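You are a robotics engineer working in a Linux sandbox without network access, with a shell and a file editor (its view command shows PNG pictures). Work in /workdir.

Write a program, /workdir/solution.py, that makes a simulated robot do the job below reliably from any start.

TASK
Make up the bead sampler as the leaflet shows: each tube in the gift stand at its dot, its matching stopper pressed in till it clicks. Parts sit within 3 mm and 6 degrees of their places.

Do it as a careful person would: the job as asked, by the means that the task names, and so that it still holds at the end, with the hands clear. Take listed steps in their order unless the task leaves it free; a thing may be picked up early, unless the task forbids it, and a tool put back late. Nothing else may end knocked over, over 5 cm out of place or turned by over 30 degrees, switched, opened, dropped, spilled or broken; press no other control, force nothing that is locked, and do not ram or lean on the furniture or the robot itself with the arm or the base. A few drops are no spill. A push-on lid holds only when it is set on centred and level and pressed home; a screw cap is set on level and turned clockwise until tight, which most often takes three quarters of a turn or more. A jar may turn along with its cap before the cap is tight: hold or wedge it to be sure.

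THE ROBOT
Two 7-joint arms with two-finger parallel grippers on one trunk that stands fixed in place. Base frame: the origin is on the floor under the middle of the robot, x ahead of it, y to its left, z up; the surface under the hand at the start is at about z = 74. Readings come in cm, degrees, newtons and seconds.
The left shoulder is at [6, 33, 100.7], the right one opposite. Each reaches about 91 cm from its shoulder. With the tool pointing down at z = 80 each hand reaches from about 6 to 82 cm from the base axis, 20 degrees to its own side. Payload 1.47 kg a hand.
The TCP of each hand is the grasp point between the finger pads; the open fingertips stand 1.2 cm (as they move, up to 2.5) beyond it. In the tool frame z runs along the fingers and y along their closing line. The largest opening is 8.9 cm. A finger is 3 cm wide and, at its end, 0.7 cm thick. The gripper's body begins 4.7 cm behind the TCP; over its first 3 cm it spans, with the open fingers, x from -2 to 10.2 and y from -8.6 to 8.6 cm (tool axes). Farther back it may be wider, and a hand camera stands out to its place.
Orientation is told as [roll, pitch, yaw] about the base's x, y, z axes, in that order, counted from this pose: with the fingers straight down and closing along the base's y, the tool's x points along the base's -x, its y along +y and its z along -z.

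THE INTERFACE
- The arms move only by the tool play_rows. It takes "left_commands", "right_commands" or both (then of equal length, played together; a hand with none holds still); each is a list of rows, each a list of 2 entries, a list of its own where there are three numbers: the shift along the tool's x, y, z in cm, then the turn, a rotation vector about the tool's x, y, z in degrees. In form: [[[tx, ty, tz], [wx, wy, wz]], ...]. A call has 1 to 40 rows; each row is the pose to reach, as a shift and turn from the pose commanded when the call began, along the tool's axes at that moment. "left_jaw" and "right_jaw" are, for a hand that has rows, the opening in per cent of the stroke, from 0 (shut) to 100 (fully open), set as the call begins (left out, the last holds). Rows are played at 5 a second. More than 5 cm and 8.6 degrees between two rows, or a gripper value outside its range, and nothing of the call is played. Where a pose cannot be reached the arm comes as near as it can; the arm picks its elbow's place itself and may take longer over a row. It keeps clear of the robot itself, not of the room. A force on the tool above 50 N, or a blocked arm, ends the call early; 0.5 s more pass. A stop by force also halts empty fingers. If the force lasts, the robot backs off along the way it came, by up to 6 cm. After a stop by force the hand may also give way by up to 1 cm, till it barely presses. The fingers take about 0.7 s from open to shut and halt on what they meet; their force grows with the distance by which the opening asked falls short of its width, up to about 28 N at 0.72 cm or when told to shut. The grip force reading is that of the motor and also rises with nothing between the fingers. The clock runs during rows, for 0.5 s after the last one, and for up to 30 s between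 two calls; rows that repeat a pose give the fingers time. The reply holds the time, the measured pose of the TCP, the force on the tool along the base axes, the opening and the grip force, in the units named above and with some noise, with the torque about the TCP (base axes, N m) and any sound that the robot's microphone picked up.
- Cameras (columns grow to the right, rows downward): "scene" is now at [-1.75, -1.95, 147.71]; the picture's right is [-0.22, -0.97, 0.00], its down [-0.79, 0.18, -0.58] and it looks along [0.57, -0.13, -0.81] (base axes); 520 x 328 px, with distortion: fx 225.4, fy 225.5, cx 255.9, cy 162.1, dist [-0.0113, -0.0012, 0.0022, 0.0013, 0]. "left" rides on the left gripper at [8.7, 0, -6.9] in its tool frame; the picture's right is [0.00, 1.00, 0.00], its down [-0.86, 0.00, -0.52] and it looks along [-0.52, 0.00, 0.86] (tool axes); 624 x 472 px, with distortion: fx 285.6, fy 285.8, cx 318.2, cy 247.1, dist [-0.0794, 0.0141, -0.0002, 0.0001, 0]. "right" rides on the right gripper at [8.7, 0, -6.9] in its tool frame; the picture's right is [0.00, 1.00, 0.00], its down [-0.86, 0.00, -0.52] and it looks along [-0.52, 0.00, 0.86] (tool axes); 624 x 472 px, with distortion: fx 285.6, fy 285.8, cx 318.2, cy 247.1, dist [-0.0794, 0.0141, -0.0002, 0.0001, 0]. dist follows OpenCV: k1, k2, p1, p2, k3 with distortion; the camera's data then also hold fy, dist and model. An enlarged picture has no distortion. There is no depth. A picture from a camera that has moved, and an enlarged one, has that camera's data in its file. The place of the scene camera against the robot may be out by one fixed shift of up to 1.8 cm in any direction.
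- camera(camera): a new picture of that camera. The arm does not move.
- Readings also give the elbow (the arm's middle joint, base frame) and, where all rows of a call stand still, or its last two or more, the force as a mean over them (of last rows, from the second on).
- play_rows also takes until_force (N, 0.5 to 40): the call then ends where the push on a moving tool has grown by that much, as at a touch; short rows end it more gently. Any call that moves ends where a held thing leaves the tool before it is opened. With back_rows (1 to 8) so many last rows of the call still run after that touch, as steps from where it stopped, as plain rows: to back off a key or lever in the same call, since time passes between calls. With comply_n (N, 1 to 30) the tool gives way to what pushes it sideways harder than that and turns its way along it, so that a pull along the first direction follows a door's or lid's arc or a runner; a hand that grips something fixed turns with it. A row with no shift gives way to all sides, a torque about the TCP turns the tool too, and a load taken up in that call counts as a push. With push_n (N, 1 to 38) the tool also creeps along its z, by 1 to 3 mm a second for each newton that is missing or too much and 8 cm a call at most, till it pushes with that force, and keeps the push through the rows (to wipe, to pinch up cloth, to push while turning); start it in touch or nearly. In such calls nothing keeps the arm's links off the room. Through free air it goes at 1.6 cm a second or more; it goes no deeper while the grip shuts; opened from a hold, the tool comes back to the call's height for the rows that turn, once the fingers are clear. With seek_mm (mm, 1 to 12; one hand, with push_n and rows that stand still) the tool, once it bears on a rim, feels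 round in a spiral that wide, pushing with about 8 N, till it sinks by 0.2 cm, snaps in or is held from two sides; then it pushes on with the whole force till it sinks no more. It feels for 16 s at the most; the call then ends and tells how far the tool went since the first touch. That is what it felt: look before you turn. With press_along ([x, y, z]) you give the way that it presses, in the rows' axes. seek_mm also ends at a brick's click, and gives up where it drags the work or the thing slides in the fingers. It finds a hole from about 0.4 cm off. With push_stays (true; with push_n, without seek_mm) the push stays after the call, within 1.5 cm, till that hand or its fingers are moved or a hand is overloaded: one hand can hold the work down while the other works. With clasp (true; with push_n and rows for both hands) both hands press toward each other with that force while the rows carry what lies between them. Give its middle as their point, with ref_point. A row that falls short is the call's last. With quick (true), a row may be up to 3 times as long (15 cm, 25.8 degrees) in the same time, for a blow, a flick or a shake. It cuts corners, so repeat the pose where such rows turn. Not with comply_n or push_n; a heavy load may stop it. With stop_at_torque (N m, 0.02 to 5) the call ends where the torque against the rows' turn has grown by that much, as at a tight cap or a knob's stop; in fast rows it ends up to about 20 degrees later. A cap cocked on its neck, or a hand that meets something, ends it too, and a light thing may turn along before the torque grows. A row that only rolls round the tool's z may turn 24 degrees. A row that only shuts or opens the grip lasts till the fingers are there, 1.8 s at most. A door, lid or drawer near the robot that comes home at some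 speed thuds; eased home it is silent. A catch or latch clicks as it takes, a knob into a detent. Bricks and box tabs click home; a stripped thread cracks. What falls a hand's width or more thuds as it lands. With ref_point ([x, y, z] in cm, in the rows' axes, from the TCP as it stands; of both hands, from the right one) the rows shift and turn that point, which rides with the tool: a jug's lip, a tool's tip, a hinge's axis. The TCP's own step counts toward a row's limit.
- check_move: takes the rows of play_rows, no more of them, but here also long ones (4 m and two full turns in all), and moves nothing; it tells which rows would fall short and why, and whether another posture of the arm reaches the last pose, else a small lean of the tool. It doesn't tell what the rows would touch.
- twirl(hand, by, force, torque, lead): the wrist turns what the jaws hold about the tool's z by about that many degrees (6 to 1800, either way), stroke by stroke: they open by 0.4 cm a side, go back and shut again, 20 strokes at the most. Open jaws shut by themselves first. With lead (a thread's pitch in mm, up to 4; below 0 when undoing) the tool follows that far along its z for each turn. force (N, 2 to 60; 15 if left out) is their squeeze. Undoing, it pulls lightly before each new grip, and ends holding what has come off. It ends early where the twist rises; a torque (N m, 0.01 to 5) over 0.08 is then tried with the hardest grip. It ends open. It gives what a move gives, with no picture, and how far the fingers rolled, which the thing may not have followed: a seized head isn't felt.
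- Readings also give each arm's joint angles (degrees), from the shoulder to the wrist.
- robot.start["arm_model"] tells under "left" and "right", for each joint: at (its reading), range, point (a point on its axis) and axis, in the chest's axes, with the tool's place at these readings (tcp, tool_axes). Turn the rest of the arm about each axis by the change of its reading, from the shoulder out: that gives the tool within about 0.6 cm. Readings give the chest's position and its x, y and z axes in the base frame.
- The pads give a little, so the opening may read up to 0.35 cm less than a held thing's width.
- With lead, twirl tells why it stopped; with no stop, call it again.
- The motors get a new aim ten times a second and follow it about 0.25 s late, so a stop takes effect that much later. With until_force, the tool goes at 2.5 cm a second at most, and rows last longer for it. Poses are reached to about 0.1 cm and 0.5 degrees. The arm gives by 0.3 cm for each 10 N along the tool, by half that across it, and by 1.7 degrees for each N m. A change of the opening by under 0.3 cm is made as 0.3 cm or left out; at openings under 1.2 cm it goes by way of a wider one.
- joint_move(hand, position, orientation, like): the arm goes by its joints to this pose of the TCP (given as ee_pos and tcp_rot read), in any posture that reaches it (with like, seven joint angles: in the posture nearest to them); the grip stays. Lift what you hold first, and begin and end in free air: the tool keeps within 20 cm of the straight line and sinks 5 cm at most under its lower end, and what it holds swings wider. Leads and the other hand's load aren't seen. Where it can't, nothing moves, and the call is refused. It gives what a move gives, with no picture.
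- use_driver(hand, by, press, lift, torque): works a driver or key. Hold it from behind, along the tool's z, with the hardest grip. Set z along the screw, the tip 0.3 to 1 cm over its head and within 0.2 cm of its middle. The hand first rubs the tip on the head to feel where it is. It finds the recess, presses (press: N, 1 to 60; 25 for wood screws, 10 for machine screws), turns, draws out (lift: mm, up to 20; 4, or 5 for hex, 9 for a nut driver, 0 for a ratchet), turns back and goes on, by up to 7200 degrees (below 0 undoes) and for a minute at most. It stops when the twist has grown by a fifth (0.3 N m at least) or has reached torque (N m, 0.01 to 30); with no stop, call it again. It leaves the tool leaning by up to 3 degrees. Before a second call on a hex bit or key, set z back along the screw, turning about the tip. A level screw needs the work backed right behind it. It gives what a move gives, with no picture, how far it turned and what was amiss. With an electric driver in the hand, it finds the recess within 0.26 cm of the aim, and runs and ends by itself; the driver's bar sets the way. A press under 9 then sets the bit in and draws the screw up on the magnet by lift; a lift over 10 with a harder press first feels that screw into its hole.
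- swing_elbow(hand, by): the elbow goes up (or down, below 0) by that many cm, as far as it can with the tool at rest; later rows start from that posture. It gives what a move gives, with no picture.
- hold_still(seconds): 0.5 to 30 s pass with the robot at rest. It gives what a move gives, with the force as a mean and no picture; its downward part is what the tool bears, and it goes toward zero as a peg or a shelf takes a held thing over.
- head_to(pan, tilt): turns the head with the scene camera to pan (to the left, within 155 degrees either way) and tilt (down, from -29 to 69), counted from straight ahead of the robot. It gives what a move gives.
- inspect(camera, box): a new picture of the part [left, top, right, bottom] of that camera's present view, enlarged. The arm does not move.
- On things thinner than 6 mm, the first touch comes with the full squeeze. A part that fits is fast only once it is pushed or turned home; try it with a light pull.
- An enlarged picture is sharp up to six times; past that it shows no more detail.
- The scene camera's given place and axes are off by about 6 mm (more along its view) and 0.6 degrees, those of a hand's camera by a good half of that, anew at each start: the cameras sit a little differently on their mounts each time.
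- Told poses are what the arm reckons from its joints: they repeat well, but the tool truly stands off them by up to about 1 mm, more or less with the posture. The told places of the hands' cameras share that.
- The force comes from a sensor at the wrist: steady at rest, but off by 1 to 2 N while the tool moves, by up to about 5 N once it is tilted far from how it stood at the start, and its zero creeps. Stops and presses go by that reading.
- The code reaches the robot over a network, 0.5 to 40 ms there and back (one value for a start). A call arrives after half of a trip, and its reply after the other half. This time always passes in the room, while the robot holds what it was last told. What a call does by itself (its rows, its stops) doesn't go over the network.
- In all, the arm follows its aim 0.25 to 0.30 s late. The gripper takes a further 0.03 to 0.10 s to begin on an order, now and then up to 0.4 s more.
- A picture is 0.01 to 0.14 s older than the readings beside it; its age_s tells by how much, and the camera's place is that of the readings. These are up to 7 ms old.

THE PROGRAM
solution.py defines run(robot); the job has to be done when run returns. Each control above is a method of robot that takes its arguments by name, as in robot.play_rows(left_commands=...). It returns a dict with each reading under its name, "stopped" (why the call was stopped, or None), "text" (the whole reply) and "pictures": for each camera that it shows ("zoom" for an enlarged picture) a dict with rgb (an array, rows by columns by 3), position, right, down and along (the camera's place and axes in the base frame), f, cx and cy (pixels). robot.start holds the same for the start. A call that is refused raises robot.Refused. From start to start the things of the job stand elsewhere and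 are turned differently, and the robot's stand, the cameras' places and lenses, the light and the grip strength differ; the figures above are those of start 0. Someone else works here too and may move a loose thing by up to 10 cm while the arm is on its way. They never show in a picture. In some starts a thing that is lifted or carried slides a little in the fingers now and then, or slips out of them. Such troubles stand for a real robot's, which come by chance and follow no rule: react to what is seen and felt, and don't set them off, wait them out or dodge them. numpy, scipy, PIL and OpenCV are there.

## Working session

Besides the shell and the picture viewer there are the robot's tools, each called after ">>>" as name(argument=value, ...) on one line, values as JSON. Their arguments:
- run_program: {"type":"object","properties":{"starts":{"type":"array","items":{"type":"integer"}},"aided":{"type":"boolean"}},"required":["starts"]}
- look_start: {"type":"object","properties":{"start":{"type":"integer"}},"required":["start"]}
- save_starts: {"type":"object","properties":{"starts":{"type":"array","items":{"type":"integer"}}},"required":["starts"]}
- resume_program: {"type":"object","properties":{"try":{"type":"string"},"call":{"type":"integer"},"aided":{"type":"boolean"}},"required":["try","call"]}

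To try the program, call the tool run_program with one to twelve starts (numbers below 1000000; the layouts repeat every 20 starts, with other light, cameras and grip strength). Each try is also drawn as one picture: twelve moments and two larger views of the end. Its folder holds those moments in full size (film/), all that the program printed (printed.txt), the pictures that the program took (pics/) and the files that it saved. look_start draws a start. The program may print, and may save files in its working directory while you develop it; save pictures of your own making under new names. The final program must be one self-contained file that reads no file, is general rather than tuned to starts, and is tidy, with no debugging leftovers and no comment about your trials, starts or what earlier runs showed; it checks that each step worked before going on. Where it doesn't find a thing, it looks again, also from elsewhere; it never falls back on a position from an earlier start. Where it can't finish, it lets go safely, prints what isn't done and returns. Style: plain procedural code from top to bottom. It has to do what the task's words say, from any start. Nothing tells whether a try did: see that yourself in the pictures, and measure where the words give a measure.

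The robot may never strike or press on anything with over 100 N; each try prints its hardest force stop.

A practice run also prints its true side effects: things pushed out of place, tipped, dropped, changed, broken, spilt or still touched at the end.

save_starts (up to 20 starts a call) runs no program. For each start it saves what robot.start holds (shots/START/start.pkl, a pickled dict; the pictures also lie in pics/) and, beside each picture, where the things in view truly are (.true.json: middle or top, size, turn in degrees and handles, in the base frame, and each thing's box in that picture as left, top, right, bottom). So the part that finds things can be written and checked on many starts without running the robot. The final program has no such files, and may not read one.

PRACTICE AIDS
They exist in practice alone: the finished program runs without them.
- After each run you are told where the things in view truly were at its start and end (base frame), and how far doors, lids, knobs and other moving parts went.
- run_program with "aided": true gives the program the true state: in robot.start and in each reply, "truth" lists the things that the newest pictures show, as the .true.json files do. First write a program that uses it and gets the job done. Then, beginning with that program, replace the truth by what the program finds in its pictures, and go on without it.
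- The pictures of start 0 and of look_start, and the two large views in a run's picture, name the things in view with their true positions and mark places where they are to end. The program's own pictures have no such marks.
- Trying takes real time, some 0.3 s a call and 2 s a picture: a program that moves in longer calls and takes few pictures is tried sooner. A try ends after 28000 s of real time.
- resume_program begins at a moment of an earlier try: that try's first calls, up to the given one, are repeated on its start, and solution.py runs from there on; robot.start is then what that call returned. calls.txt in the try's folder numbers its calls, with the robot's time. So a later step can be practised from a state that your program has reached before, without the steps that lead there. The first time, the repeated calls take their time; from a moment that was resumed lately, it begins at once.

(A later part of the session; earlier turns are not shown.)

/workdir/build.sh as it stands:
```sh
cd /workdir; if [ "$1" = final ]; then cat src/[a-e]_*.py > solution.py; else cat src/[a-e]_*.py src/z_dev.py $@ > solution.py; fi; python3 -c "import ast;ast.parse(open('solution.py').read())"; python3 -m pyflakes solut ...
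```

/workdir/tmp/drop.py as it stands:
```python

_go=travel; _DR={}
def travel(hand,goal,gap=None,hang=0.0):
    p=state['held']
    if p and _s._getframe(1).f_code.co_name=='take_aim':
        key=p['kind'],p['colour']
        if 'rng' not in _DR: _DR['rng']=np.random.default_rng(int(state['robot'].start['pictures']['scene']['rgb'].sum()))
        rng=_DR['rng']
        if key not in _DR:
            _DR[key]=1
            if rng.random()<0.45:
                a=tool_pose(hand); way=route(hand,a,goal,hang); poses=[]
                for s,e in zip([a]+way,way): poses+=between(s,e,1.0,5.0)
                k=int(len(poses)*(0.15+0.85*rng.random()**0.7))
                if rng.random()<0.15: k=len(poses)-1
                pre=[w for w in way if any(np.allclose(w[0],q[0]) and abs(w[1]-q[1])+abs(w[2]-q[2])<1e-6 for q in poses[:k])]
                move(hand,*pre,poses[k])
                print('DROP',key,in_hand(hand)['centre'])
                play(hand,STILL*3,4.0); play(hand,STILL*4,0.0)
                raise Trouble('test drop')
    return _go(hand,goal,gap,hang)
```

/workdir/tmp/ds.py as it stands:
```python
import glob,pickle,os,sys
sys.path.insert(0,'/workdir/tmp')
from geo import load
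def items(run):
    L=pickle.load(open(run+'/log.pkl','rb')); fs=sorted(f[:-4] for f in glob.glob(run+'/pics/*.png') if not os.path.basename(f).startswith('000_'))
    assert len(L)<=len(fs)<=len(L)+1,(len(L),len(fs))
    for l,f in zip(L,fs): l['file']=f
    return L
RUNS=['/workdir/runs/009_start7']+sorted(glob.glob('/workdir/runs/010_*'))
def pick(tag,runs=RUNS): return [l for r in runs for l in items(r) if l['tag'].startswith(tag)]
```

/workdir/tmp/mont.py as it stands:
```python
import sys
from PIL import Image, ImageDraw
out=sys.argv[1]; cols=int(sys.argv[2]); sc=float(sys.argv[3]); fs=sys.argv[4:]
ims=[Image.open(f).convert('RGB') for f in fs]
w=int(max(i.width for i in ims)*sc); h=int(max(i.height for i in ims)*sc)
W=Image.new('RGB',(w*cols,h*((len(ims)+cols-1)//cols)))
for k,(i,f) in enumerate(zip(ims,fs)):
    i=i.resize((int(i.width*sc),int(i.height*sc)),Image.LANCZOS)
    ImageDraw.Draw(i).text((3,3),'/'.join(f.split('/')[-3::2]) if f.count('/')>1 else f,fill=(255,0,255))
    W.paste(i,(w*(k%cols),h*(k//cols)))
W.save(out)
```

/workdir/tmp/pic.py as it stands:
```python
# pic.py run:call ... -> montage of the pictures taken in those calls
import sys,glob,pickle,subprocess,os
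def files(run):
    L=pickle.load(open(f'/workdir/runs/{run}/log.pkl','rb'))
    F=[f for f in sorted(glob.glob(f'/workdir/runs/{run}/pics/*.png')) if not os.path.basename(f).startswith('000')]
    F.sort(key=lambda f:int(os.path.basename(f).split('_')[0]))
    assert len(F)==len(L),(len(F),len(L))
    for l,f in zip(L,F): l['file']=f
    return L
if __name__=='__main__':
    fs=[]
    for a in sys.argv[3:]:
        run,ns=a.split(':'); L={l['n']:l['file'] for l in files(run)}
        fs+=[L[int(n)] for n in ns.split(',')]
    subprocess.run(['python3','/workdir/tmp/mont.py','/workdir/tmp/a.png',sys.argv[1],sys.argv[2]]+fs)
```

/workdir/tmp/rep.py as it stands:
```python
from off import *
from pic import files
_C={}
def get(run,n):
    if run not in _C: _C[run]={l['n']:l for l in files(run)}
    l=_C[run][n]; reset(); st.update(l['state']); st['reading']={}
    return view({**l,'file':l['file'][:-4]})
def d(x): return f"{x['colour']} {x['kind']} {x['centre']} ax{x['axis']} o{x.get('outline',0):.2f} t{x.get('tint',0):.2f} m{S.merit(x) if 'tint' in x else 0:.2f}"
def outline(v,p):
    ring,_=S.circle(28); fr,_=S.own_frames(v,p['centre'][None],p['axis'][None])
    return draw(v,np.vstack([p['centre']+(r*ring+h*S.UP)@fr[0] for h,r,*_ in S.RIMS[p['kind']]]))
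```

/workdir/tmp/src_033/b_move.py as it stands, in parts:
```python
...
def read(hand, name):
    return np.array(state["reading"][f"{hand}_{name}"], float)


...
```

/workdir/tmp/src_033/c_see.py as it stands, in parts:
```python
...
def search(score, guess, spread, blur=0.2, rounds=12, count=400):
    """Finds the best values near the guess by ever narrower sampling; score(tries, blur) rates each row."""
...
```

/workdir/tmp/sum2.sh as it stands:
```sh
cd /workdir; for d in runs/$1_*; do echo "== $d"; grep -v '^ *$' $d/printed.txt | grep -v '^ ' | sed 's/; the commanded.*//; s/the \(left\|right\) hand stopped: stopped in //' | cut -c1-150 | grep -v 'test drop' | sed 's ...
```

>>> run_program(starts=[209,210,212,213,214,215], aided=true)

```text
start 209: the program ran to its end; ended at 401 s after 274 calls; force stops 0; side effects: none; picture: runs/036_start209/film.png
truly, at the start (base frame, cm): red bead tube middle [51.5, 21.5, 79.2], turned -90.0 degrees; orange bead tube middle [39.4, 29.9, 78.9], turned -127.0 degrees; yellow bead tube middle [37.5, 19.3, 78.9], turned 26.0 degrees; green bead tube middle [51.5, 16.0, 79.2], turned -90.0 degrees; blue bead tube middle [51.6, 37.2, 75.1], turned -179.0 degrees; red stopper middle [45.0, -30.1, 76.2], turned -45.0 degrees; orange stopper middle [48.8, -19.6, 76.2], turned 180.0 degrees; yellow stopper middle [47.0, -25.0, 76.2], turned -90.0 degrees; green stopper middle [51.0, -26.9, 76.2], turned -5.0 degrees; blue stopper middle [42.4, -23.3, 76.2], turned 75.0 degrees; walnut gift stand middle [47.5, -2.0, 77.0], turned -90.0 degrees; cream project board middle [45.0, -2.0, 75.8], turned -90.0 degrees; leaflet middle [76.9, -3.8, 87.3], turned -81.0 degrees
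truly, at the end (base frame, cm): red bead tube middle [47.9, 6.3, 79.7], turned -89.0 degrees; orange bead tube middle [47.9, 2.1, 79.7], turned -126.0 degrees; yellow bead tube middle [47.9, -2.0, 79.7], turned 26.0 degrees; green bead tube middle [47.9, -6.2, 79.7], turned -90.0 degrees; blue bead tube middle [47.9, -10.4, 79.7], turned 137.0 degrees; red stopper middle [47.9, 6.3, 83.7], turned -45.0 degrees; orange stopper middle [47.9, 2.1, 83.7], turned 168.0 degrees; yellow stopper middle [47.9, -2.0, 83.7], turned -135.0 degrees; green stopper middle [47.9, -6.2, 83.7], turned -6.0 degrees; blue stopper middle [47.9, -10.4, 83.7], turned 75.0 degrees

start 210: the program ran to its end; ended at 443 s after 286 calls; force stops 0; side effects: none; picture: runs/036_start210/film.png
truly, at the start (base frame, cm): red bead tube middle [69.6, 21.6, 78.9], turned 130.0 degrees; orange bead tube middle [57.1, 25.6, 78.9], turned 101.0 degrees; yellow bead tube middle [61.3, 11.8, 78.9], turned -11.0 degrees; green bead tube middle [69.8, 16.4, 78.9], turned 75.0 degrees; blue bead tube middle [65.6, 28.3, 77.7], turned 141.0 degrees; red stopper middle [60.1, -39.1, 76.2], turned -163.0 degrees; orange stopper middle [69.3, -26.1, 76.2], turned 66.0 degrees; yellow stopper middle [62.0, -30.0, 76.2], turned -90.0 degrees; green stopper middle [69.6, -32.6, 76.2], turned -73.0 degrees; blue stopper middle [51.4, -20.6, 76.2], turned 87.0 degrees; walnut gift stand middle [62.5, -7.0, 77.0], turned -90.0 degrees; cream project board middle [60.0, -7.0, 75.8], turned -90.0 degrees
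truly, at the end (base frame, cm): red bead tube middle [62.9, 1.3, 79.7], turned 130.0 degrees; orange bead tube middle [62.9, -2.9, 79.7], turned 99.0 degrees; yellow bead tube middle [62.9, -7.0, 79.7], turned 5.0 degrees; green bead tube middle [62.9, -11.2, 79.7], turned 75.0 degrees; blue bead tube middle [62.9, -15.4, 79.7], turned -174.0 degrees; red stopper middle [62.9, 1.3, 83.7], turned -163.0 degrees; orange stopper middle [62.9, -2.9, 83.7], turned 66.0 degrees; yellow stopper middle [62.9, -7.0, 83.7], turned -89.0 degrees; green stopper middle [62.9, -11.2, 83.7], turned -81.0 degrees; blue stopper middle [62.9, -15.4, 83.7], turned 87.0 degrees

start 212: the program ran to its end; ended at 392 s after 267 calls; force stops 0; side effects: none; picture: runs/036_start212/film.png
truly, at the start (base frame, cm): red bead tube middle [51.5, 16.5, 79.2], turned -90.0 degrees; orange bead tube middle [42.6, 24.9, 78.9], turned -111.0 degrees; yellow bead tube middle [33.2, 13.0, 78.9], turned -120.0 degrees; green bead tube middle [51.5, 11.0, 79.2], turned -90.0 degrees; blue bead tube middle [51.1, 26.1, 78.9], turned -87.0 degrees; red stopper middle [36.6, -35.3, 76.2], turned 123.0 degrees; orange stopper middle [51.0, -25.0, 76.2], turned -90.0 degrees; yellow stopper middle [47.0, -30.0, 76.2], turned -90.0 degrees; green stopper middle [54.1, -36.0, 76.2], turned -157.0 degrees; blue stopper middle [33.7, -27.8, 76.2], turned -54.0 degrees; walnut gift stand middle [47.5, -7.0, 77.0], turned -90.0 degrees; cream project board middle [45.0, -7.0, 75.8], turned -90.0 degrees; leaflet middle [74.6, -17.8, 87.3], turned -92.0 degrees
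truly, at the end (base frame, cm): red bead tube middle [47.9, 1.3, 79.7], turned -91.0 degrees; orange bead tube middle [47.9, -2.9, 79.7], turned -111.0 degrees; yellow bead tube middle [47.8, -7.0, 79.7], turned -126.0 degrees; green bead tube middle [47.8, -11.2, 79.7], turned -91.0 degrees; blue bead tube middle [47.8, -15.5, 79.7], turned -72.0 degrees; red stopper middle [47.9, 1.3, 83.7], turned 122.0 degrees; orange stopper middle [47.9, -2.9, 83.7], turned -91.0 degrees; yellow stopper middle [47.8, -7.0, 83.7], turned -89.0 degrees; green stopper middle [47.8, -11.2, 83.7], turned -156.0 degrees; blue stopper middle [47.8, -15.5, 83.7], turned -53.0 degrees

start 213: the program ran to its end; ended at 426 s after 277 calls; force stops 0; side effects: none; picture: runs/036_start213/film.png
truly, at the start (base frame, cm): red bead tube middle [64.6, 14.7, 78.9], turned -179.0 degrees; orange bead tube middle [53.7, 19.9, 78.9], turned 139.0 degrees; yellow bead tube middle [48.9, 10.5, 78.9], turned 115.0 degrees; green bead tube middle [57.9, 6.5, 78.9], turned 110.0 degrees; blue bead tube middle [64.2, 20.7, 78.9], turned -139.0 degrees; red stopper middle [44.4, -42.4, 76.2], turned 138.0 degrees; orange stopper middle [57.5, -26.9, 76.2], turned -176.0 degrees; yellow stopper middle [57.0, -35.0, 76.2], turned -90.0 degrees; green stopper middle [62.3, -41.5, 76.2], turned -102.0 degrees; blue stopper middle [45.6, -24.7, 76.2], turned 94.0 degrees; walnut gift stand middle [57.5, -12.0, 77.0], turned -90.0 degrees; cream project board middle [55.0, -12.0, 75.8], turned -90.0 degrees
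truly, at the end (base frame, cm): red bead tube middle [57.9, -3.6, 79.7], turned -180.0 degrees; orange bead tube middle [57.9, -7.8, 79.7], turned 139.0 degrees; yellow bead tube middle [57.9, -12.0, 79.7], turned 115.0 degrees; green bead tube middle [57.9, -16.2, 79.7], turned 109.0 degrees; blue bead tube middle [57.9, -20.4, 79.7], turned -108.0 degrees; red stopper middle [57.9, -3.6, 83.7], turned 138.0 degrees; orange stopper middle [57.9, -7.8, 83.7], turned -26.0 degrees; yellow stopper middle [57.9, -12.0, 83.7], turned -90.0 degrees; green stopper middle [57.9, -16.2, 83.7], turned -101.0 degrees; blue stopper middle [57.9, -20.4, 83.7], turned 94.0 degrees

start 214: the program ran to its end; ended at 404 s after 275 calls; force stops 0; side effects: none; picture: runs/036_start214/film.png
truly, at the start (base frame, cm): red bead tube middle [64.7, 23.0, 78.9], turned -89.0 degrees; orange bead tube middle [52.9, 28.4, 78.9], turned 105.0 degrees; yellow bead tube middle [44.2, 21.1, 78.9], turned -32.0 degrees; green bead tube middle [61.5, 16.0, 79.2], turned -90.0 degrees; blue bead tube middle [61.0, 31.2, 78.9], turned 89.0 degrees; red stopper middle [55.3, -31.1, 76.2], turned 8.0 degrees; orange stopper middle [64.0, -13.3, 76.2], turned -94.0 degrees; yellow stopper middle [57.6, -22.4, 76.2], turned -49.0 degrees; green stopper middle [62.2, -27.7, 76.2], turned -93.0 degrees; blue stopper middle [50.6, -11.3, 76.2], turned 107.0 degrees; walnut gift stand middle [57.5, -2.0, 77.0], turned -90.0 degrees; cream project board middle [55.0, -2.0, 75.8], turned -90.0 degrees
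truly, at the end (base frame, cm): red bead tube middle [58.0, 6.4, 79.7], turned -91.0 degrees; orange bead tube middle [57.9, 2.1, 79.7], turned 103.0 degrees; yellow bead tube middle [57.9, -2.0, 79.7], turned -31.0 degrees; green bead tube middle [57.9, -6.2, 79.7], turned -91.0 degrees; blue bead tube middle [57.9, -10.3, 79.7], turned 88.0 degrees; red stopper middle [58.0, 6.4, 83.7], turned 8.0 degrees; orange stopper middle [57.9, 2.1, 83.7], turned -5.0 degrees; yellow stopper middle [57.9, -2.0, 83.7], turned -48.0 degrees; green stopper middle [57.9, -6.2, 83.7], turned -94.0 degrees; blue stopper middle [57.9, -10.3, 83.7], turned 18.0 degrees

start 215: the program ran to its end; ended at 502 s after 314 calls; force stops 0; side effects: none; picture: runs/036_start215/film.png
truly, at the start (base frame, cm): red bead tube middle [61.5, 11.5, 79.2], turned -90.0 degrees; orange bead tube middle [53.0, 14.2, 79.2], turned -90.0 degrees; yellow bead tube middle [47.5, 4.7, 78.9], turned 57.0 degrees; green bead tube middle [61.5, 6.0, 79.2], turned -90.0 degrees; blue bead tube middle [61.7, 20.7, 78.9], turned 29.0 degrees; red stopper middle [52.6, -47.4, 75.0], turned 155.0 degrees; orange stopper middle [58.5, -27.5, 76.2], turned -137.0 degrees; yellow stopper middle [58.0, -32.6, 76.2], turned 172.0 degrees; green stopper middle [61.1, -45.0, 76.2], turned 2.0 degrees; blue stopper middle [44.0, -29.3, 76.2], turned 175.0 degrees; walnut gift stand middle [57.5, -12.0, 77.0], turned -90.0 degrees; cream project board middle [55.0, -12.0, 75.8], turned -90.0 degrees
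truly, at the end (base frame, cm): red bead tube middle [57.8, -3.7, 79.7], turned -90.0 degrees; orange bead tube middle [57.8, -7.9, 79.7], turned -91.0 degrees; yellow bead tube middle [57.8, -12.1, 79.7], turned 57.0 degrees; green bead tube middle [57.8, -16.3, 79.7], turned -109.0 degrees; blue bead tube middle [57.8, -20.5, 79.7], turned 59.0 degrees; red stopper middle [57.8, -3.7, 83.7], turned 155.0 degrees; orange stopper middle [57.8, -7.9, 83.7], turned -107.0 degrees; yellow stopper middle [57.8, -12.1, 83.7], turned 171.0 degrees; green stopper middle [57.8, -16.3, 83.7], turned 3.0 degrees; blue stopper middle [57.9, -20.5, 83.7], turned 174.0 degrees
```

```bash
cd /workdir; sh tmp/sum2.sh 036
```

```text
== runs/036_start209
 1 The bead sampler is made up.; 1 cpu 50 mem 480;
== runs/036_start210
 1 The green stopper: it is not between the fingers.; 1 The bead sampler is made up.; 1 cpu 71 mem 487;
== runs/036_start212
 1 The bead sampler is made up.; 1 cpu 44 mem 462;
== runs/036_start213
 1 The bead sampler is made up.; 1 cpu 50 mem 467;
== runs/036_start214
 1 The bead sampler is made up.; 1 cpu 49 mem 462;
== runs/036_start215
 1 The green tube: row 6 (right hand): the held thing left the tool; 1 The green tube: row 8 (left hand): the held thing left the tool; 1 The bead sampler is made up.; 1 cpu 65 mem 462;
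```

```bash
cd /workdir; sh build.sh tmp/drop.py
```

```text
(no output)
```

>>> run_program(starts=[145,146,223,229,237,238], aided=true)

```text
start 145: the program ran to its end; ended at 763 s after 461 calls; force stops 0; side effects: none; picture: runs/037_start145/film.png
truly, at the start (base frame, cm): red bead tube middle [51.5, 16.5, 79.2], turned -90.0 degrees; orange bead tube middle [35.2, 21.6, 78.9], turned 57.0 degrees; yellow bead tube middle [37.9, 8.6, 78.9], turned -81.0 degrees; green bead tube middle [51.5, 11.0, 79.2], turned -90.0 degrees; blue bead tube middle [51.5, 22.0, 79.2], turned -90.0 degrees; red stopper middle [34.6, -36.1, 76.2], turned 162.0 degrees; orange stopper middle [48.3, -24.2, 76.2], turned 35.0 degrees; yellow stopper middle [46.0, -29.8, 76.2], turned 149.0 degrees; green stopper middle [54.2, -31.8, 76.2], turned 44.0 degrees; blue stopper middle [44.1, -25.4, 76.2], turned -90.0 degrees; walnut gift stand middle [47.5, -7.0, 77.0], turned -90.0 degrees; cream project board middle [45.0, -7.0, 75.8], turned -90.0 degrees; leaflet middle [74.5, -14.5, 87.3], turned -82.0 degrees
truly, at the end (base frame, cm): red bead tube middle [48.0, 1.3, 79.7], turned -90.0 degrees; orange bead tube middle [48.0, -2.9, 79.7], turned 52.0 degrees; yellow bead tube middle [48.0, -7.1, 79.7], turned -81.0 degrees; green bead tube middle [48.0, -11.2, 79.7], turned -90.0 degrees; blue bead tube middle [47.9, -15.5, 79.7], turned -108.0 degrees; red stopper middle [48.0, 1.3, 83.7], turned 63.0 degrees; orange stopper middle [48.0, -2.9, 83.7], turned 80.0 degrees; yellow stopper middle [48.0, -7.1, 83.7], turned 151.0 degrees; green stopper middle [48.0, -11.2, 83.7], turned 140.0 degrees; blue stopper middle [47.9,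 -15.5, 83.7], turned -90.0 degrees

start 146: the program ran to its end; ended at 751 s after 419 calls; force stops 0; side effects: none; picture: runs/037_start146/film.png
truly, at the start (base frame, cm): red bead tube middle [71.5, 16.5, 79.2], turned -90.0 degrees; orange bead tube middle [52.2, 15.9, 78.9], turned 124.0 degrees; yellow bead tube middle [56.4, 9.3, 78.9], turned 71.0 degrees; green bead tube middle [67.8, 9.6, 78.9], turned 28.0 degrees; blue bead tube middle [71.5, 22.0, 79.2], turned -90.0 degrees; red stopper middle [54.3, -33.9, 76.2], turned 142.0 degrees; orange stopper middle [67.8, -21.8, 76.2], turned -109.0 degrees; yellow stopper middle [67.0, -30.0, 76.2], turned -90.0 degrees; green stopper middle [69.5, -42.7, 75.0], turned -12.0 degrees; blue stopper middle [59.4, -17.8, 76.2], turned -102.0 degrees; walnut gift stand middle [67.5, -7.0, 77.0], turned -90.0 degrees; cream project board middle [65.0, -7.0, 75.8], turned -90.0 degrees
truly, at the end (base frame, cm): red bead tube middle [67.9, 1.4, 79.7], turned -131.0 degrees; orange bead tube middle [67.9, -2.8, 79.7], turned 140.0 degrees; yellow bead tube middle [67.9, -7.0, 79.7], turned 70.0 degrees; green bead tube middle [67.8, -11.2, 79.7], turned 73.0 degrees; blue bead tube middle [67.8, -15.4, 79.7], turned -92.0 degrees; red stopper middle [67.9, 1.4, 83.7], turned -4.0 degrees; orange stopper middle [67.9, -2.8, 83.7], turned 30.0 degrees; yellow stopper middle [67.9, -7.0, 83.7], turned -90.0 degrees; green stopper middle [67.8, -11.2, 83.7], turned 12.0 degrees; blue stopper middle [67.8, -15.4, 83.7], turned -10.0 degrees

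start 223: the program ran to its end; ended at 1049 s after 627 calls; force stops 0; side effects: stopper red is still touched; picture: runs/037_start223/film.png
truly, at the start (base frame, cm): red bead tube middle [51.5, 21.5, 79.2], turned -90.0 degrees; orange bead tube middle [33.8, 26.8, 78.9], turned 175.0 degrees; yellow bead tube middle [32.5, 21.0, 78.9], turned 11.0 degrees; green bead tube middle [51.5, 16.0, 79.2], turned -90.0 degrees; blue bead tube middle [53.8, 30.3, 78.9], turned -100.0 degrees; red stopper middle [34.4, -27.7, 76.2], turned 0.0 degrees; orange stopper middle [51.0, -20.0, 76.2], turned -90.0 degrees; yellow stopper middle [47.0, -25.0, 76.2], turned -90.0 degrees; green stopper middle [49.1, -33.5, 76.2], turned -80.0 degrees; blue stopper middle [37.4, -12.5, 76.2], turned 79.0 degrees; walnut gift stand middle [47.5, -2.0, 77.0], turned -90.0 degrees; cream project board middle [45.0, -2.0, 75.8], turned -90.0 degrees; leaflet middle [71.8, -13.5, 87.3], turned -89.0 degrees
truly, at the end (base frame, cm): red bead tube middle [47.9, 6.4, 79.7], turned -90.0 degrees; orange bead tube middle [47.8, 2.3, 79.7], turned 153.0 degrees; yellow bead tube middle [47.8, -1.9, 79.7], turned 12.0 degrees; green bead tube middle [47.8, -6.2, 79.7], turned -78.0 degrees; blue bead tube middle [47.8, -10.4, 79.7], turned -122.0 degrees; orange stopper middle [47.8, 2.3, 83.7], turned -23.0 degrees; yellow stopper middle [47.8, -1.9, 83.7], turned 151.0 degrees; green stopper middle [47.8, -6.2, 83.7], turned -80.0 degrees; blue stopper middle [47.8, -10.4, 83.7], turned 87.0 degrees

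start 229: the program ran to its end; ended at 799 s after 495 calls; force stops 0; side effects: stopper red on the floor; picture: runs/037_start229/film.png
truly, at the start (base frame, cm): red bead tube middle [51.5, 21.5, 79.2], turned -90.0 degrees; orange bead tube middle [39.4, 29.9, 78.9], turned -127.0 degrees; yellow bead tube middle [37.5, 19.3, 78.9], turned 26.0 degrees; green bead tube middle [51.5, 16.0, 79.2], turned -90.0 degrees; blue bead tube middle [51.6, 37.2, 75.1], turned -179.0 degrees; red stopper middle [45.0, -30.1, 76.2], turned -45.0 degrees; orange stopper middle [48.8, -19.6, 76.2], turned -180.0 degrees; yellow stopper middle [47.0, -25.0, 76.2], turned -90.0 degrees; green stopper middle [51.0, -26.9, 76.2], turned -5.0 degrees; blue stopper middle [42.4, -23.3, 76.2], turned 75.0 degrees; walnut gift stand middle [47.5, -2.0, 77.0], turned -90.0 degrees; cream project board middle [45.0, -2.0, 75.8], turned -90.0 degrees; leaflet middle [76.9, -3.8, 87.3], turned -81.0 degrees
truly, at the end (base frame, cm): red bead tube middle [47.9, 6.4, 79.7], turned -91.0 degrees; orange bead tube middle [47.7, 2.2, 79.7], turned -127.0 degrees; yellow bead tube middle [47.6, -2.0, 79.7], turned 26.0 degrees; green bead tube middle [47.6, -6.2, 79.7], turned 74.0 degrees; blue bead tube middle [47.5, -10.4, 79.7], turned 121.0 degrees; orange stopper middle [47.7, 2.2, 83.7], turned 170.0 degrees; yellow stopper middle [47.6, -2.0, 83.7], turned -135.0 degrees; green stopper middle [47.6, -6.2, 83.7], turned -5.0 degrees; blue stopper middle [47.5, -10.4, 83.7], turned 75.0 degrees

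start 237: the program ran to its end; ended at 1649 s after 800 calls; force stops 0; side effects: none; picture: runs/037_start237/film.png
truly, at the start (base frame, cm): red bead tube middle [71.5, 16.5, 79.2], turned -90.0 degrees; orange bead tube middle [62.4, 26.9, 78.9], turned 10.0 degrees; yellow bead tube middle [62.8, 9.8, 78.9], turned 39.0 degrees; green bead tube middle [71.5, 11.0, 79.2], turned -90.0 degrees; blue bead tube middle [71.1, 28.7, 77.7], turned 129.0 degrees; red stopper middle [57.8, -34.4, 76.2], turned 119.0 degrees; orange stopper middle [72.7, -25.3, 76.2], turned -109.0 degrees; yellow stopper middle [64.4, -30.9, 76.2], turned 64.0 degrees; green stopper middle [71.3, -37.1, 76.2], turned -5.0 degrees; blue stopper middle [57.7, -19.0, 76.2], turned -46.0 degrees
truly, at the end (base frame, cm): red bead tube middle [67.8, 1.4, 79.7], turned -123.0 degrees; orange bead tube middle [67.8, -2.8, 79.7], turned 24.0 degrees; yellow bead tube middle [67.7, -6.9, 79.7], turned 68.0 degrees; green bead tube middle [67.6, -11.2, 79.7], turned -78.0 degrees; blue bead tube middle [67.5, -15.3, 79.7], turned -127.0 degrees; red stopper middle [67.8, 1.4, 83.7], turned 112.0 degrees; orange stopper middle [67.8, -2.8, 83.7], turned -166.0 degrees; yellow stopper middle [67.7, -6.9, 83.7], turned 123.0 degrees; green stopper middle [67.6, -11.2, 83.7], turned -6.0 degrees; blue stopper middle [67.5, -15.3, 83.7], turned 178.0 degrees

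start 238: the program ran to its end; ended at 905 s after 484 calls; force stops 0; side effects: none; picture: runs/037_start238/film.png
truly, at the start (base frame, cm): red bead tube middle [56.5, 26.5, 79.2], turned -90.0 degrees; orange bead tube middle [40.6, 26.9, 78.9], turned 97.0 degrees; yellow bead tube middle [42.2, 19.3, 78.9], turned 143.0 degrees; green bead tube middle [56.5, 21.0, 79.2], turned -90.0 degrees; blue bead tube middle [56.5, 32.0, 79.2], turned -90.0 degrees; red stopper middle [41.2, -26.5, 76.2], turned -149.0 degrees; orange stopper middle [48.5, -19.1, 76.2], turned -116.0 degrees; yellow stopper middle [54.5, -20.9, 76.2], turned -106.0 degrees; green stopper middle [57.9, -25.3, 76.2], turned -74.0 degrees; blue stopper middle [36.4, -13.1, 76.2], turned -133.0 degrees; walnut gift stand middle [52.5, 3.0, 77.0], turned -90.0 degrees; cream project board middle [50.0, 3.0, 75.8], turned -90.0 degrees
truly, at the end (base frame, cm): red bead tube middle [58.7, 15.4, 76.3], turned -99.0 degrees; orange bead tube middle [52.9, 7.1, 79.7], turned 97.0 degrees; yellow bead tube middle [52.9, 3.0, 79.7], turned 140.0 degrees; green bead tube middle [52.8, -1.3, 79.7], turned -80.0 degrees; blue bead tube middle [52.8, -5.5, 79.7], turned -50.0 degrees; red stopper middle [41.2, -26.5, 76.2], turned -149.0 degrees; orange stopper middle [52.9, 7.1, 83.7], turned 63.0 degrees; yellow stopper middle [52.9, 3.0, 83.7], turned -104.0 degrees; green stopper middle [52.8, -1.3, 83.7], turned -74.0 degrees; blue stopper middle [52.8, -5.5, 83.7], turned -134.0 degrees
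```

```bash
cd /workdir; sh tmp/sum2.sh 037
```

```text
== runs/037_start145
 1 d:blue tube; 1 d:orange tube; 1 The red stopper: row 16 (right hand): the held thing left the tool; 1 The red stopper: it is not between the fingers.; 1 d:green stopper; 1 d:blue stopper; 1 The bead sampler is made up.; 1 cpu 129 mem 466;
== runs/037_start146
 1 d:red tube; 1 d:red stopper; 1 d:orange stopper; 1 d:green stopper; 1 d:blue stopper; 1 The bead sampler is made up.; 1 cpu 151 mem 467;
== runs/037_start223
 1 d:blue tube; 1 d:green tube; 1 d:orange tube; 1 d:red stopper; 1 The red stopper is not to be found.; 1 d:orange stopper; 1 Trouble: row 14 (right hand): the arm was blocked (forearm on something outside); 1 d:yellow stopper; 1 Trouble: row 13 (right hand): the arm was blocked (forearm on something outside); 2 The red stopper is not to be found.; 1 Not done: red stopper.; 1 cpu 162 mem 462;
== runs/037_start229
 1 The blue tube: row 4 (left hand): the held thing left the tool; 1 d:green tube; 1 d:red stopper; 3 The red stopper is not to be found.; 1 Not done: red stopper.; 1 cpu 106 mem 476;
== runs/037_start237
 1 d:blue tube; 9 The blue tube: no hand has a clear way to it.; 1 d:red tube; 1 d:red stopper; 1 Trouble: the right hand fell short of its pose.; 1 d:orange stopper; 1 d:yellow stopper; 1 d:blue stopper; 1 The bead sampler is made up.; 1 cpu 420 mem 462;
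== runs/037_start238
 1 The blue tube: row 7 (left hand): the held thing left the tool; 1 d:yellow tube; 1 d:red tube; 2 The red tube is not to be found.; 1 d:orange stopper; 1 The yellow stopper: it is not between the fingers.; 1 Not done: red tube, red stopper.; 1 cpu 258 mem 462;
```

```bash
cd /workdir/runs; grep -A12 'DROP.*stopper.*red' 037_start223/printed.txt | cut -c1-260; grep -B1 'Trouble' 037_start223/printed.txt | cut -c1-500; echo; grep -B3 -A6 'DROP.*stopper.*red' 037_start229/printed.txt | cut -c1-220; echo; grep -A22 'DROP.*tube.*red' 037_start238/printed.txt | cut -c1-200
```

```text
DROP ('stopper', 'red') [48.15  5.76 87.64]
      #227 heard: thud
The red stopper: test drop.
  #233 386s closest_fit red stopper [47.91  6.39 82.49] ax[0. 0. 1.] o0.55 t0.08 m0.17 [8.9]
  #233 386s look_into None TRUE ([-3.7, 9.3, 15.2], 90) [9.0]
  #242 408s search_views None [0.1]
  #251 423s search_views None [0.1]
  #261 438s search_views None [0.1]
  #269 449s search_views None [0.1]
  #279 464s search_views None [0.1]
The red stopper is not to be found.
  #286 475s look_into orange stopper [ 51.1  -20.03  76.35] ax[0. 0. 1.] o0.83 t0.98 m1.07 TRUE ([51.0, -20.0, 76.2], 0) [0.6]
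  #287 475s plan_to_seat (right, ([ 51.1  -20.03  78.6 ], -90.00, 0.00), ([48.14  2.17 85.9 ], -90.00, 0.00)) [2.0]
      #352 MOVE ([35.32  7.73 83.66], -210.06, 64.20) [ 65.4  34.6  14.6 108.1 -66.2  85.7 146.3] -> ['([35.32  7.73 90.  ], -210.06, 64.20)', '([ 40. -42. 110.], -90.00, 0.00)', '([ 40. -42. 110.], -90.00, 0.00)'] got ([ 37.72 -17.5  100.05], -148.85, 31.60) [  -0.1   31.6 -148.9] [ 59.5 -56.5 -33.2 160.1 -41.2  44.   24. ] [ -2.7 -53.4 120.5] 
Trouble: the right hand stopped: stopped in row 14 (right hand): the arm was blocked (forearm on something outside); the commanded pose is now the measured one.
--
      #447 MOVE ([35.52  1.83 83.69], -209.80, 64.30) [ 55.5  27.5  21.9 121.2 -69.6  84.  150.5] -> ['([35.52  1.83 90.  ], -209.80, 64.30)', '([ 40. -42. 110.], -90.00, 0.00)', '([ 40. -42. 110.], -90.00, 0.00)'] got ([ 37.7  -19.11  99.61], -152.87, 33.50) [   0.3   33.5 -152.7] [ 56.6 -59.8 -33.4 162.9 -45.5  43.6  28.3] [ -4.31 -53.9  119.21] 
Trouble: the right hand stopped: stopped in row 13 (right hand): the arm was blocked (forearm on something outside); the commanded pose is now the measured one.

  #243 391s refit pick_up red stopper [ 44.96 -30.04  76.37] ax[0. 0. 1.] o0.79 t0.97 m1.01 [0.1]
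  #245 396s lower False [ 0.01 -0.03  0.06] F[-0.1  0.1  0. ] [0.0]
  #246 396s fit_hold [0.03 2.31 0.1 ] -> [0.03 2.36 0.19] y-0.05 o0.83 [0.2]
DROP ('stopper', 'red') [47.81  5.8  87.72]
      #250 heard: thud, thud
The red stopper: test drop.
  #256 416s closest_fit red stopper [47.94  6.44 82.42] ax[0. 0. 1.] o0.56 t0.05 m0.14 [9.2]
  #256 416s look_into None TRUE ([77.3, 52.3, 1.2], 66) [9.3]
  #265 438s search_views None [0.1]
  #274 453s search_views None [6.1]

DROP ('tube', 'red') [54.18 16.1  90.91]
      #166 heard: thud
The red tube: test drop.
  #173 271s closest_fit red tube [58.85 15.49 76.36] ax[ 0.99 -0.16 -0.  ] o0.37 t0.51 m0.37 [3.2]
  #177 279s closest_fit red tube [58.79 15.43 76.31] ax[ 0.98 -0.19  0.08] o0.45 t0.47 m0.52 [3.4]
  #177 279s look_into None TRUE ([58.7, 15.4, 76.3], 90) [6.8]
  #185 294s search_views red tube [58.97 15.36 76.61] ax[ 0.98 -0.15  0.09] o0.50 t0.72 m0.77 [1.1]
  #190 303s closest_fit red tube [58.86 15.46 76.14] ax[ 0.98 -0.19  0.07] o0.43 t0.47 m0.49 [3.3]
  #190 303s look_into None TRUE ([58.7, 15.4, 76.3], 90) [3.4]
  #190 303s search_views red tube [84.96 41.   76.19] ax[-0.58 -0.58  0.57] o0.53 t0.43 m0.41 [15.7]
  #194 329s closest_fit red tube [83.88 42.11 77.75] ax[0. 0. 1.] o0.01 t0.00 m0.00 [3.2]
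  #194 329s look_into None TRUE ([58.7, 15.4, 76.3], 90) [3.4]
  #194 329s search_views None [15.3]
  #202 360s search_views red tube [53.07  7.25 80.12] ax[0. 0. 1.] o0.87 t0.03 m0.34 [9.2]
  #206 374s closest_fit red tube [53.14  7.27 79.8 ] ax[0. 0. 1.] o0.88 t0.01 m0.24 [4.6]
  #206 374s look_into None TRUE ([58.7, 15.4, 76.3], 90) [4.7]
  #206 374s search_views None [3.1]
  #216 398s search_views red tube [54.15 12.83 81.05] ax[ 0.74 -0.1   0.66] o0.66 t0.12 m0.49 [3.5]
  #222 411s closest_fit red tube [56.39 17.77 77.89] ax[ 0.1   0.97 -0.22] o0.37 t0.19 m0.23 [4.9]
  #222 411s look_into None TRUE ([58.7, 15.4, 76.3], 90) [4.9]
  #222 411s search_views None [3.4]
  #230 431s search_views None [9.7]
  #241 458s search_views None [1.8]
```

View /workdir/runs/037_start223/film.png

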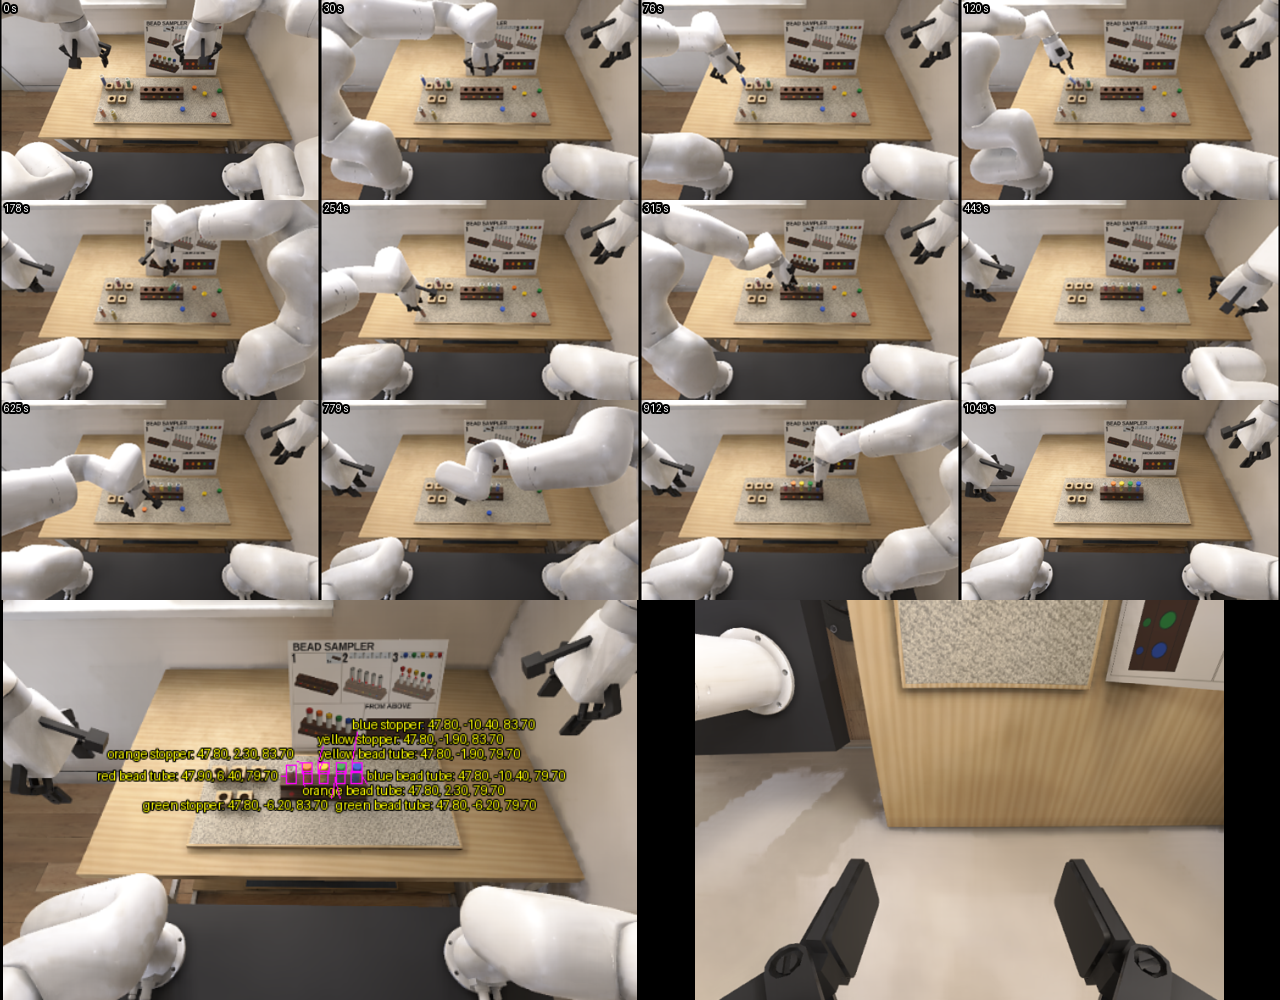

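```bash
cd /workdir; cat > tmp/slips.py <<'E'
import glob,re
for d in sorted(glob.glob('/workdir/runs/0[2-9]*')):
    try: L=open(d+'/printed.txt').read().split('\n'); J=open(d+'/joints.txt').read().split('\n')
    except: continue
    for i,l in enumerate(L):
        m=re.search(r'#(\d+) stop \w+ stopped in row (\d+).*left the tool',l)
        if m:
            n=m.group(1); j=[x for x in J if x.startswith('#'+n+' ')]
            who=next((x for x in L[i:i+6] if x.startswith('The ')),'')[:22]
            f=next((x for x in L[i:] if 'look_into' in x and 'None' not in x.split('TRUE')[0]),'')
            print(d[-12:],who,'row',m.group(2),re.search(r'n\d+ \(\[.*?\]',j[0]).group(0) if j else '', '->',re.search(r'look_into (.*?ax\[.*?\])',f).group(1) if f else None)
E
python3 tmp/slips.py; ls runs | wc -l; ls -d runs/02* runs/03* | wc -l
```

```text
021_start113 The yellow stopper: th row 9 n13 ([ 57.73 -21.24  91.01] -> yellow stopper [ 57.47 -27.18  76.3 ] ax[0. 0. 1.]
021_start113 The yellow stopper: th row 8 n12 ([ 55.02 -29.07  90.96] -> yellow stopper [ 60.02 -28.36  76.28] ax[0. 0. 1.]
021_start113 The yellow stopper: th row 2 n2 ([ 47.28 -23.66  79.74] -> yellow stopper [ 47.45 -23.68  76.32] ax[-0.    0.01  1.  ]
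021_start113  row 3 n5 ([ 47.28 -23.66  83.9 ] -> yellow stopper [ 47.45 -23.68  76.32] ax[-0.    0.01  1.  ]
021_start113 The yellow stopper: th row 9 n11 ([ 44.68 -26.49  86.97] -> yellow stopper [ 45.48 -27.48  76.25] ax[0. 0. 1.]
021_start115 The yellow tube: the r row 11 n12 ([ 57.92 -12.12  93.72] -> yellow tube [ 65.7  -10.01  76.29] ax[0.87 0.49 0.  ]
021_start115 The yellow tube: the r row 4 n19 ([67.67 -8.86 90.55] -> yellow tube [67.8  -8.4  76.36] ax[0.84 0.54 0.03]
025_start113 The yellow stopper: th row 8 n11 ([ 60.08 -18.45  91.05] -> yellow stopper [ 62.03 -24.24  76.26] ax[0. 0. 1.]
026_start124 The green stopper: the row 6 n14 ([ 59.03 -34.73  91.03] -> green stopper [ 59.7  -39.51  76.36] ax[-0.65  0.6   0.46]
026_start124 The green stopper: the row 6 n17 ([ 59.02 -36.89  91.06] -> green stopper [ 59.53 -39.77  76.22] ax[0. 0. 1.]
026_start125 The orange tube: the l row 10 n14 ([43.86  5.37 94.44] -> orange tube [41.08 10.23 78.97] ax[0. 0. 1.]
026_start125 The orange tube: the l row 9 n11 ([46.81 -0.29 94.53] -> orange tube [39.47  4.15 76.36] ax[-0.96 -0.28  0.  ]
028_start145 The orange stopper: th row 8 n13 ([ 48.31 -13.58  91.01] -> orange stopper [51.61 16.68 76.62] ax[-0.16 -0.22  0.96]
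031_start141 The green stopper: the row 9 n9 ([ 59.51 -15.76  90.99] -> green stopper [ 59.57 -17.12  76.31] ax[0.   0.01 1.  ]
031_start145 The green tube: the le row 9 n13 ([49.42 -2.59 94.38] -> green tube [56.09  3.97 76.32] ax[ 1.   -0.02  0.01]
031_start145 The green tube: the ri row 5 n20 ([34.83 16.09 92.28] -> green tube [35.14 16.76 76.22] ax[0.1  1.   0.02]
032_start145 The blue stopper: the  row 8 n9 ([ 48.17 -15.9   90.21] -> blue stopper [ 47.32 -20.95  76.48] ax[-0.07 -1.    0.01]
032_start145 The blue stopper: the  row 23 n23 ([ 47.92 -22.65  90.97] -> blue stopper [ 44.26 -24.96  76.41] ax[-0.81 -0.43  0.39]
032_start145  row 8 n23 ([ 42.27 -20.53  94.81] -> blue stopper [ 41.3  -22.67  76.33] ax[-0. -0. -1.]
032_start145 The blue stopper: the  row 9 n10 ([ 49.32 -19.64  90.76] -> blue stopper [ 40.28 -15.64  76.48] ax[-0.96 -0.22  0.19]
032_start145 The blue stopper: the  row 8 n8 ([42.32 -1.38 98.99] -> blue stopper [42.48  1.34 76.42] ax[-0.36  0.93  0.  ]
036_start215 The green tube: the ri row 6 n13 ([60.81  1.91 94.45] -> green tube [61.28  7.14 80.24] ax[-0.09  0.41  0.91]
036_start215 The green tube: the le row 8 n23 ([60.58  3.98 94.46] -> green tube [61.6   5.98 79.27] ax[0. 0. 1.]
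037_start145 The red stopper: the r row 16 n18 ([47.28 -1.14 91.19] -> red stopper [36.53 -7.58 76.39] ax[-0.89 -0.21  0.4 ]
037_start229 The blue tube: the lef row 4 n14 ([51.45 39.89 89.38] -> blue tube [51.58 37.53 75.16] ax[0.01 1.   0.01]
037_start238 The blue tube: the lef row 7 n17 ([55.69 24.21 94.49] -> blue tube [56.45 32.11 79.29] ax[0. 0. 1.]
109
69
```

```bash
cd /workdir/tmp; python3 - <<'E'
from rep import *
print([(l['n'],l['by'][-3:]) for l in files('037_start238') if 168<l['n']<191][:20])
E
python3 pic.py 3 0.6 037_start238:171,037_start238:173,037_start238:175,037_start238:177,037_start238:188,037_start238:190; cat off.py | head -30
```

```text
[(171, ['g', 'look_into', 'look_closely']), (173, ['g', 'look_into', 'look_closely']), (175, ['g', 'look_into', 'look_closely']), (177, ['g', 'look_into', 'look_closely']), (179, ['hunt', 'wide_views', 'look']), (181, ['hunt', 'wide_views', 'look']), (183, ['hunt', 'wide_views', 'look']), (185, ['hunt', 'wide_views', 'look']), (188, ['g', 'look_into', 'look_closely']), (190, ['g', 'look_into', 'look_closely'])]
import sys,types,json,pickle,time,numpy as np,cv2,glob,os
sys.path.insert(0,'/workdir/tmp')
from geo import load
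from ds import *
from PIL import Image
from scipy.spatial.transform import Rotation
S=types.ModuleType('S')
exec(compile(''.join(open(f).read() for f in sorted(glob.glob('/workdir/src/[a-e]_*.py'))),'sol','exec'),S.__dict__)
st=S.state
def reset():
    st.clear(); st.update(mount={k:np.zeros(6) for k in('left','right','scene')},white={k:np.ones(3,np.float32)*180 for k in('left','right','scene')},parts={},reading={})
def view(l):
    h=l.get('hand','scene')
    if h!='scene':
        p,A=l['frame']; st['reading'].update({h+'_ee_pos':p,h+'_tcp_rot':Rotation.from_matrix(A@np.diag([-1,1,-1.])).as_euler('xyz',degrees=True),h+'_finger_gap':l['gap']})
    return S.make_view(h,load(l['file']))
def draw(v,pts,col=(255,0,255),im=None):
    im=np.ascontiguousarray(v['rgb'].clip(0,255).astype(np.uint8)) if im is None else im
    for u in S.project(v,np.reshape(pts,(-1,3))):
        if abs(u).max()<5000: cv2.circle(im,(int(u[0]*16),int(u[1]*16)),14,col,-1,cv2.LINE_AA,4)
    return im
def sheet(ims,cols,name='/workdir/tmp/a.png',sc=1):
    ims=[cv2.resize(i,(int(624*sc),int(472*sc)),interpolation=cv2.INTER_AREA) for i in ims]; ims+=[0*ims[0]]*(-len(ims)%cols)
    Image.fromarray(np.vstack([np.hstack(ims[k:k+cols]) for k in range(0,len(ims),cols)])).save(name)
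np.set_printoptions(precision=2,suppress=True,linewidth=170)Traceback (most recent call last):
  File "/workdir/tmp/pic.py", line 13, in <module>
    run,ns=a.split(':'); L={l['n']:l['file'] for l in files(run)}
    ^^^^^^
ValueError: too many values to unpack (expected 2)
```

View /workdir/tmp/a.png

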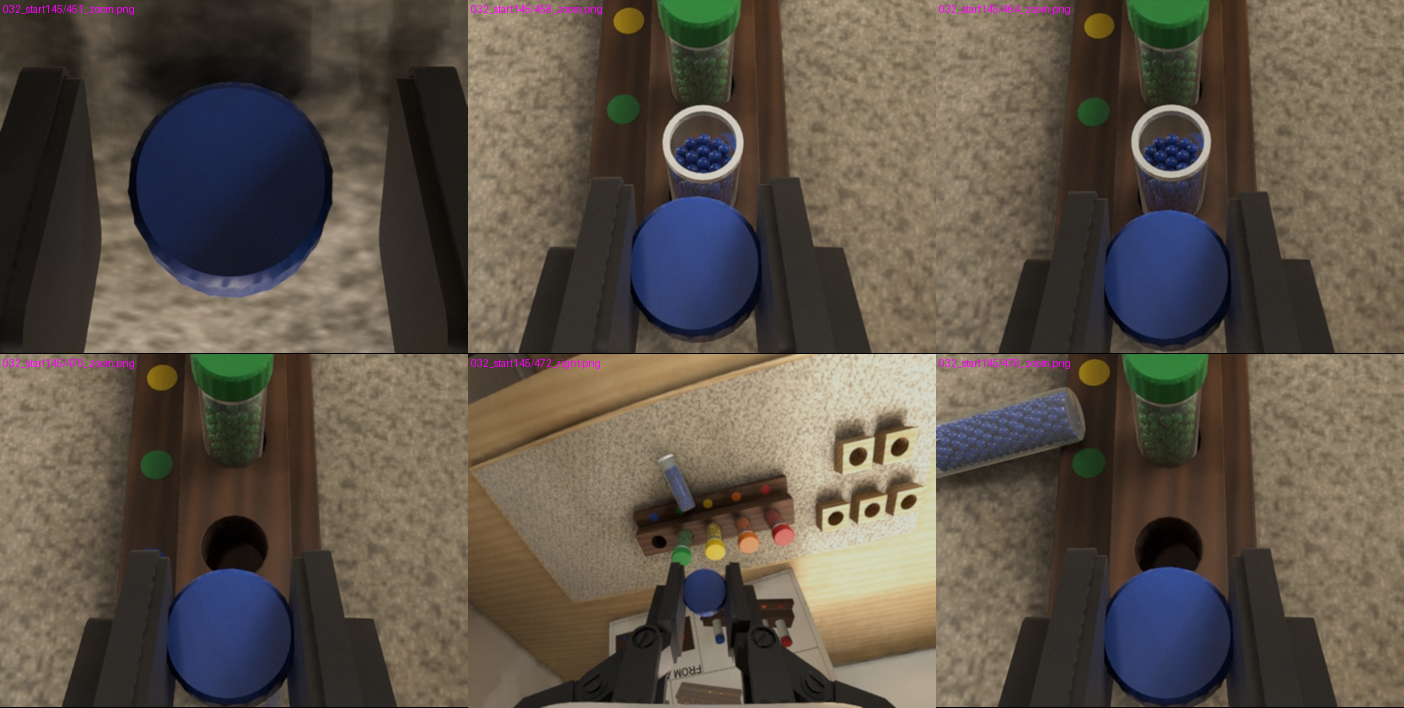

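```bash
cd /workdir/tmp; python3 pic.py 3 0.55 037_start238:171,173,175,177,188,190
```

```text
(no output)
```

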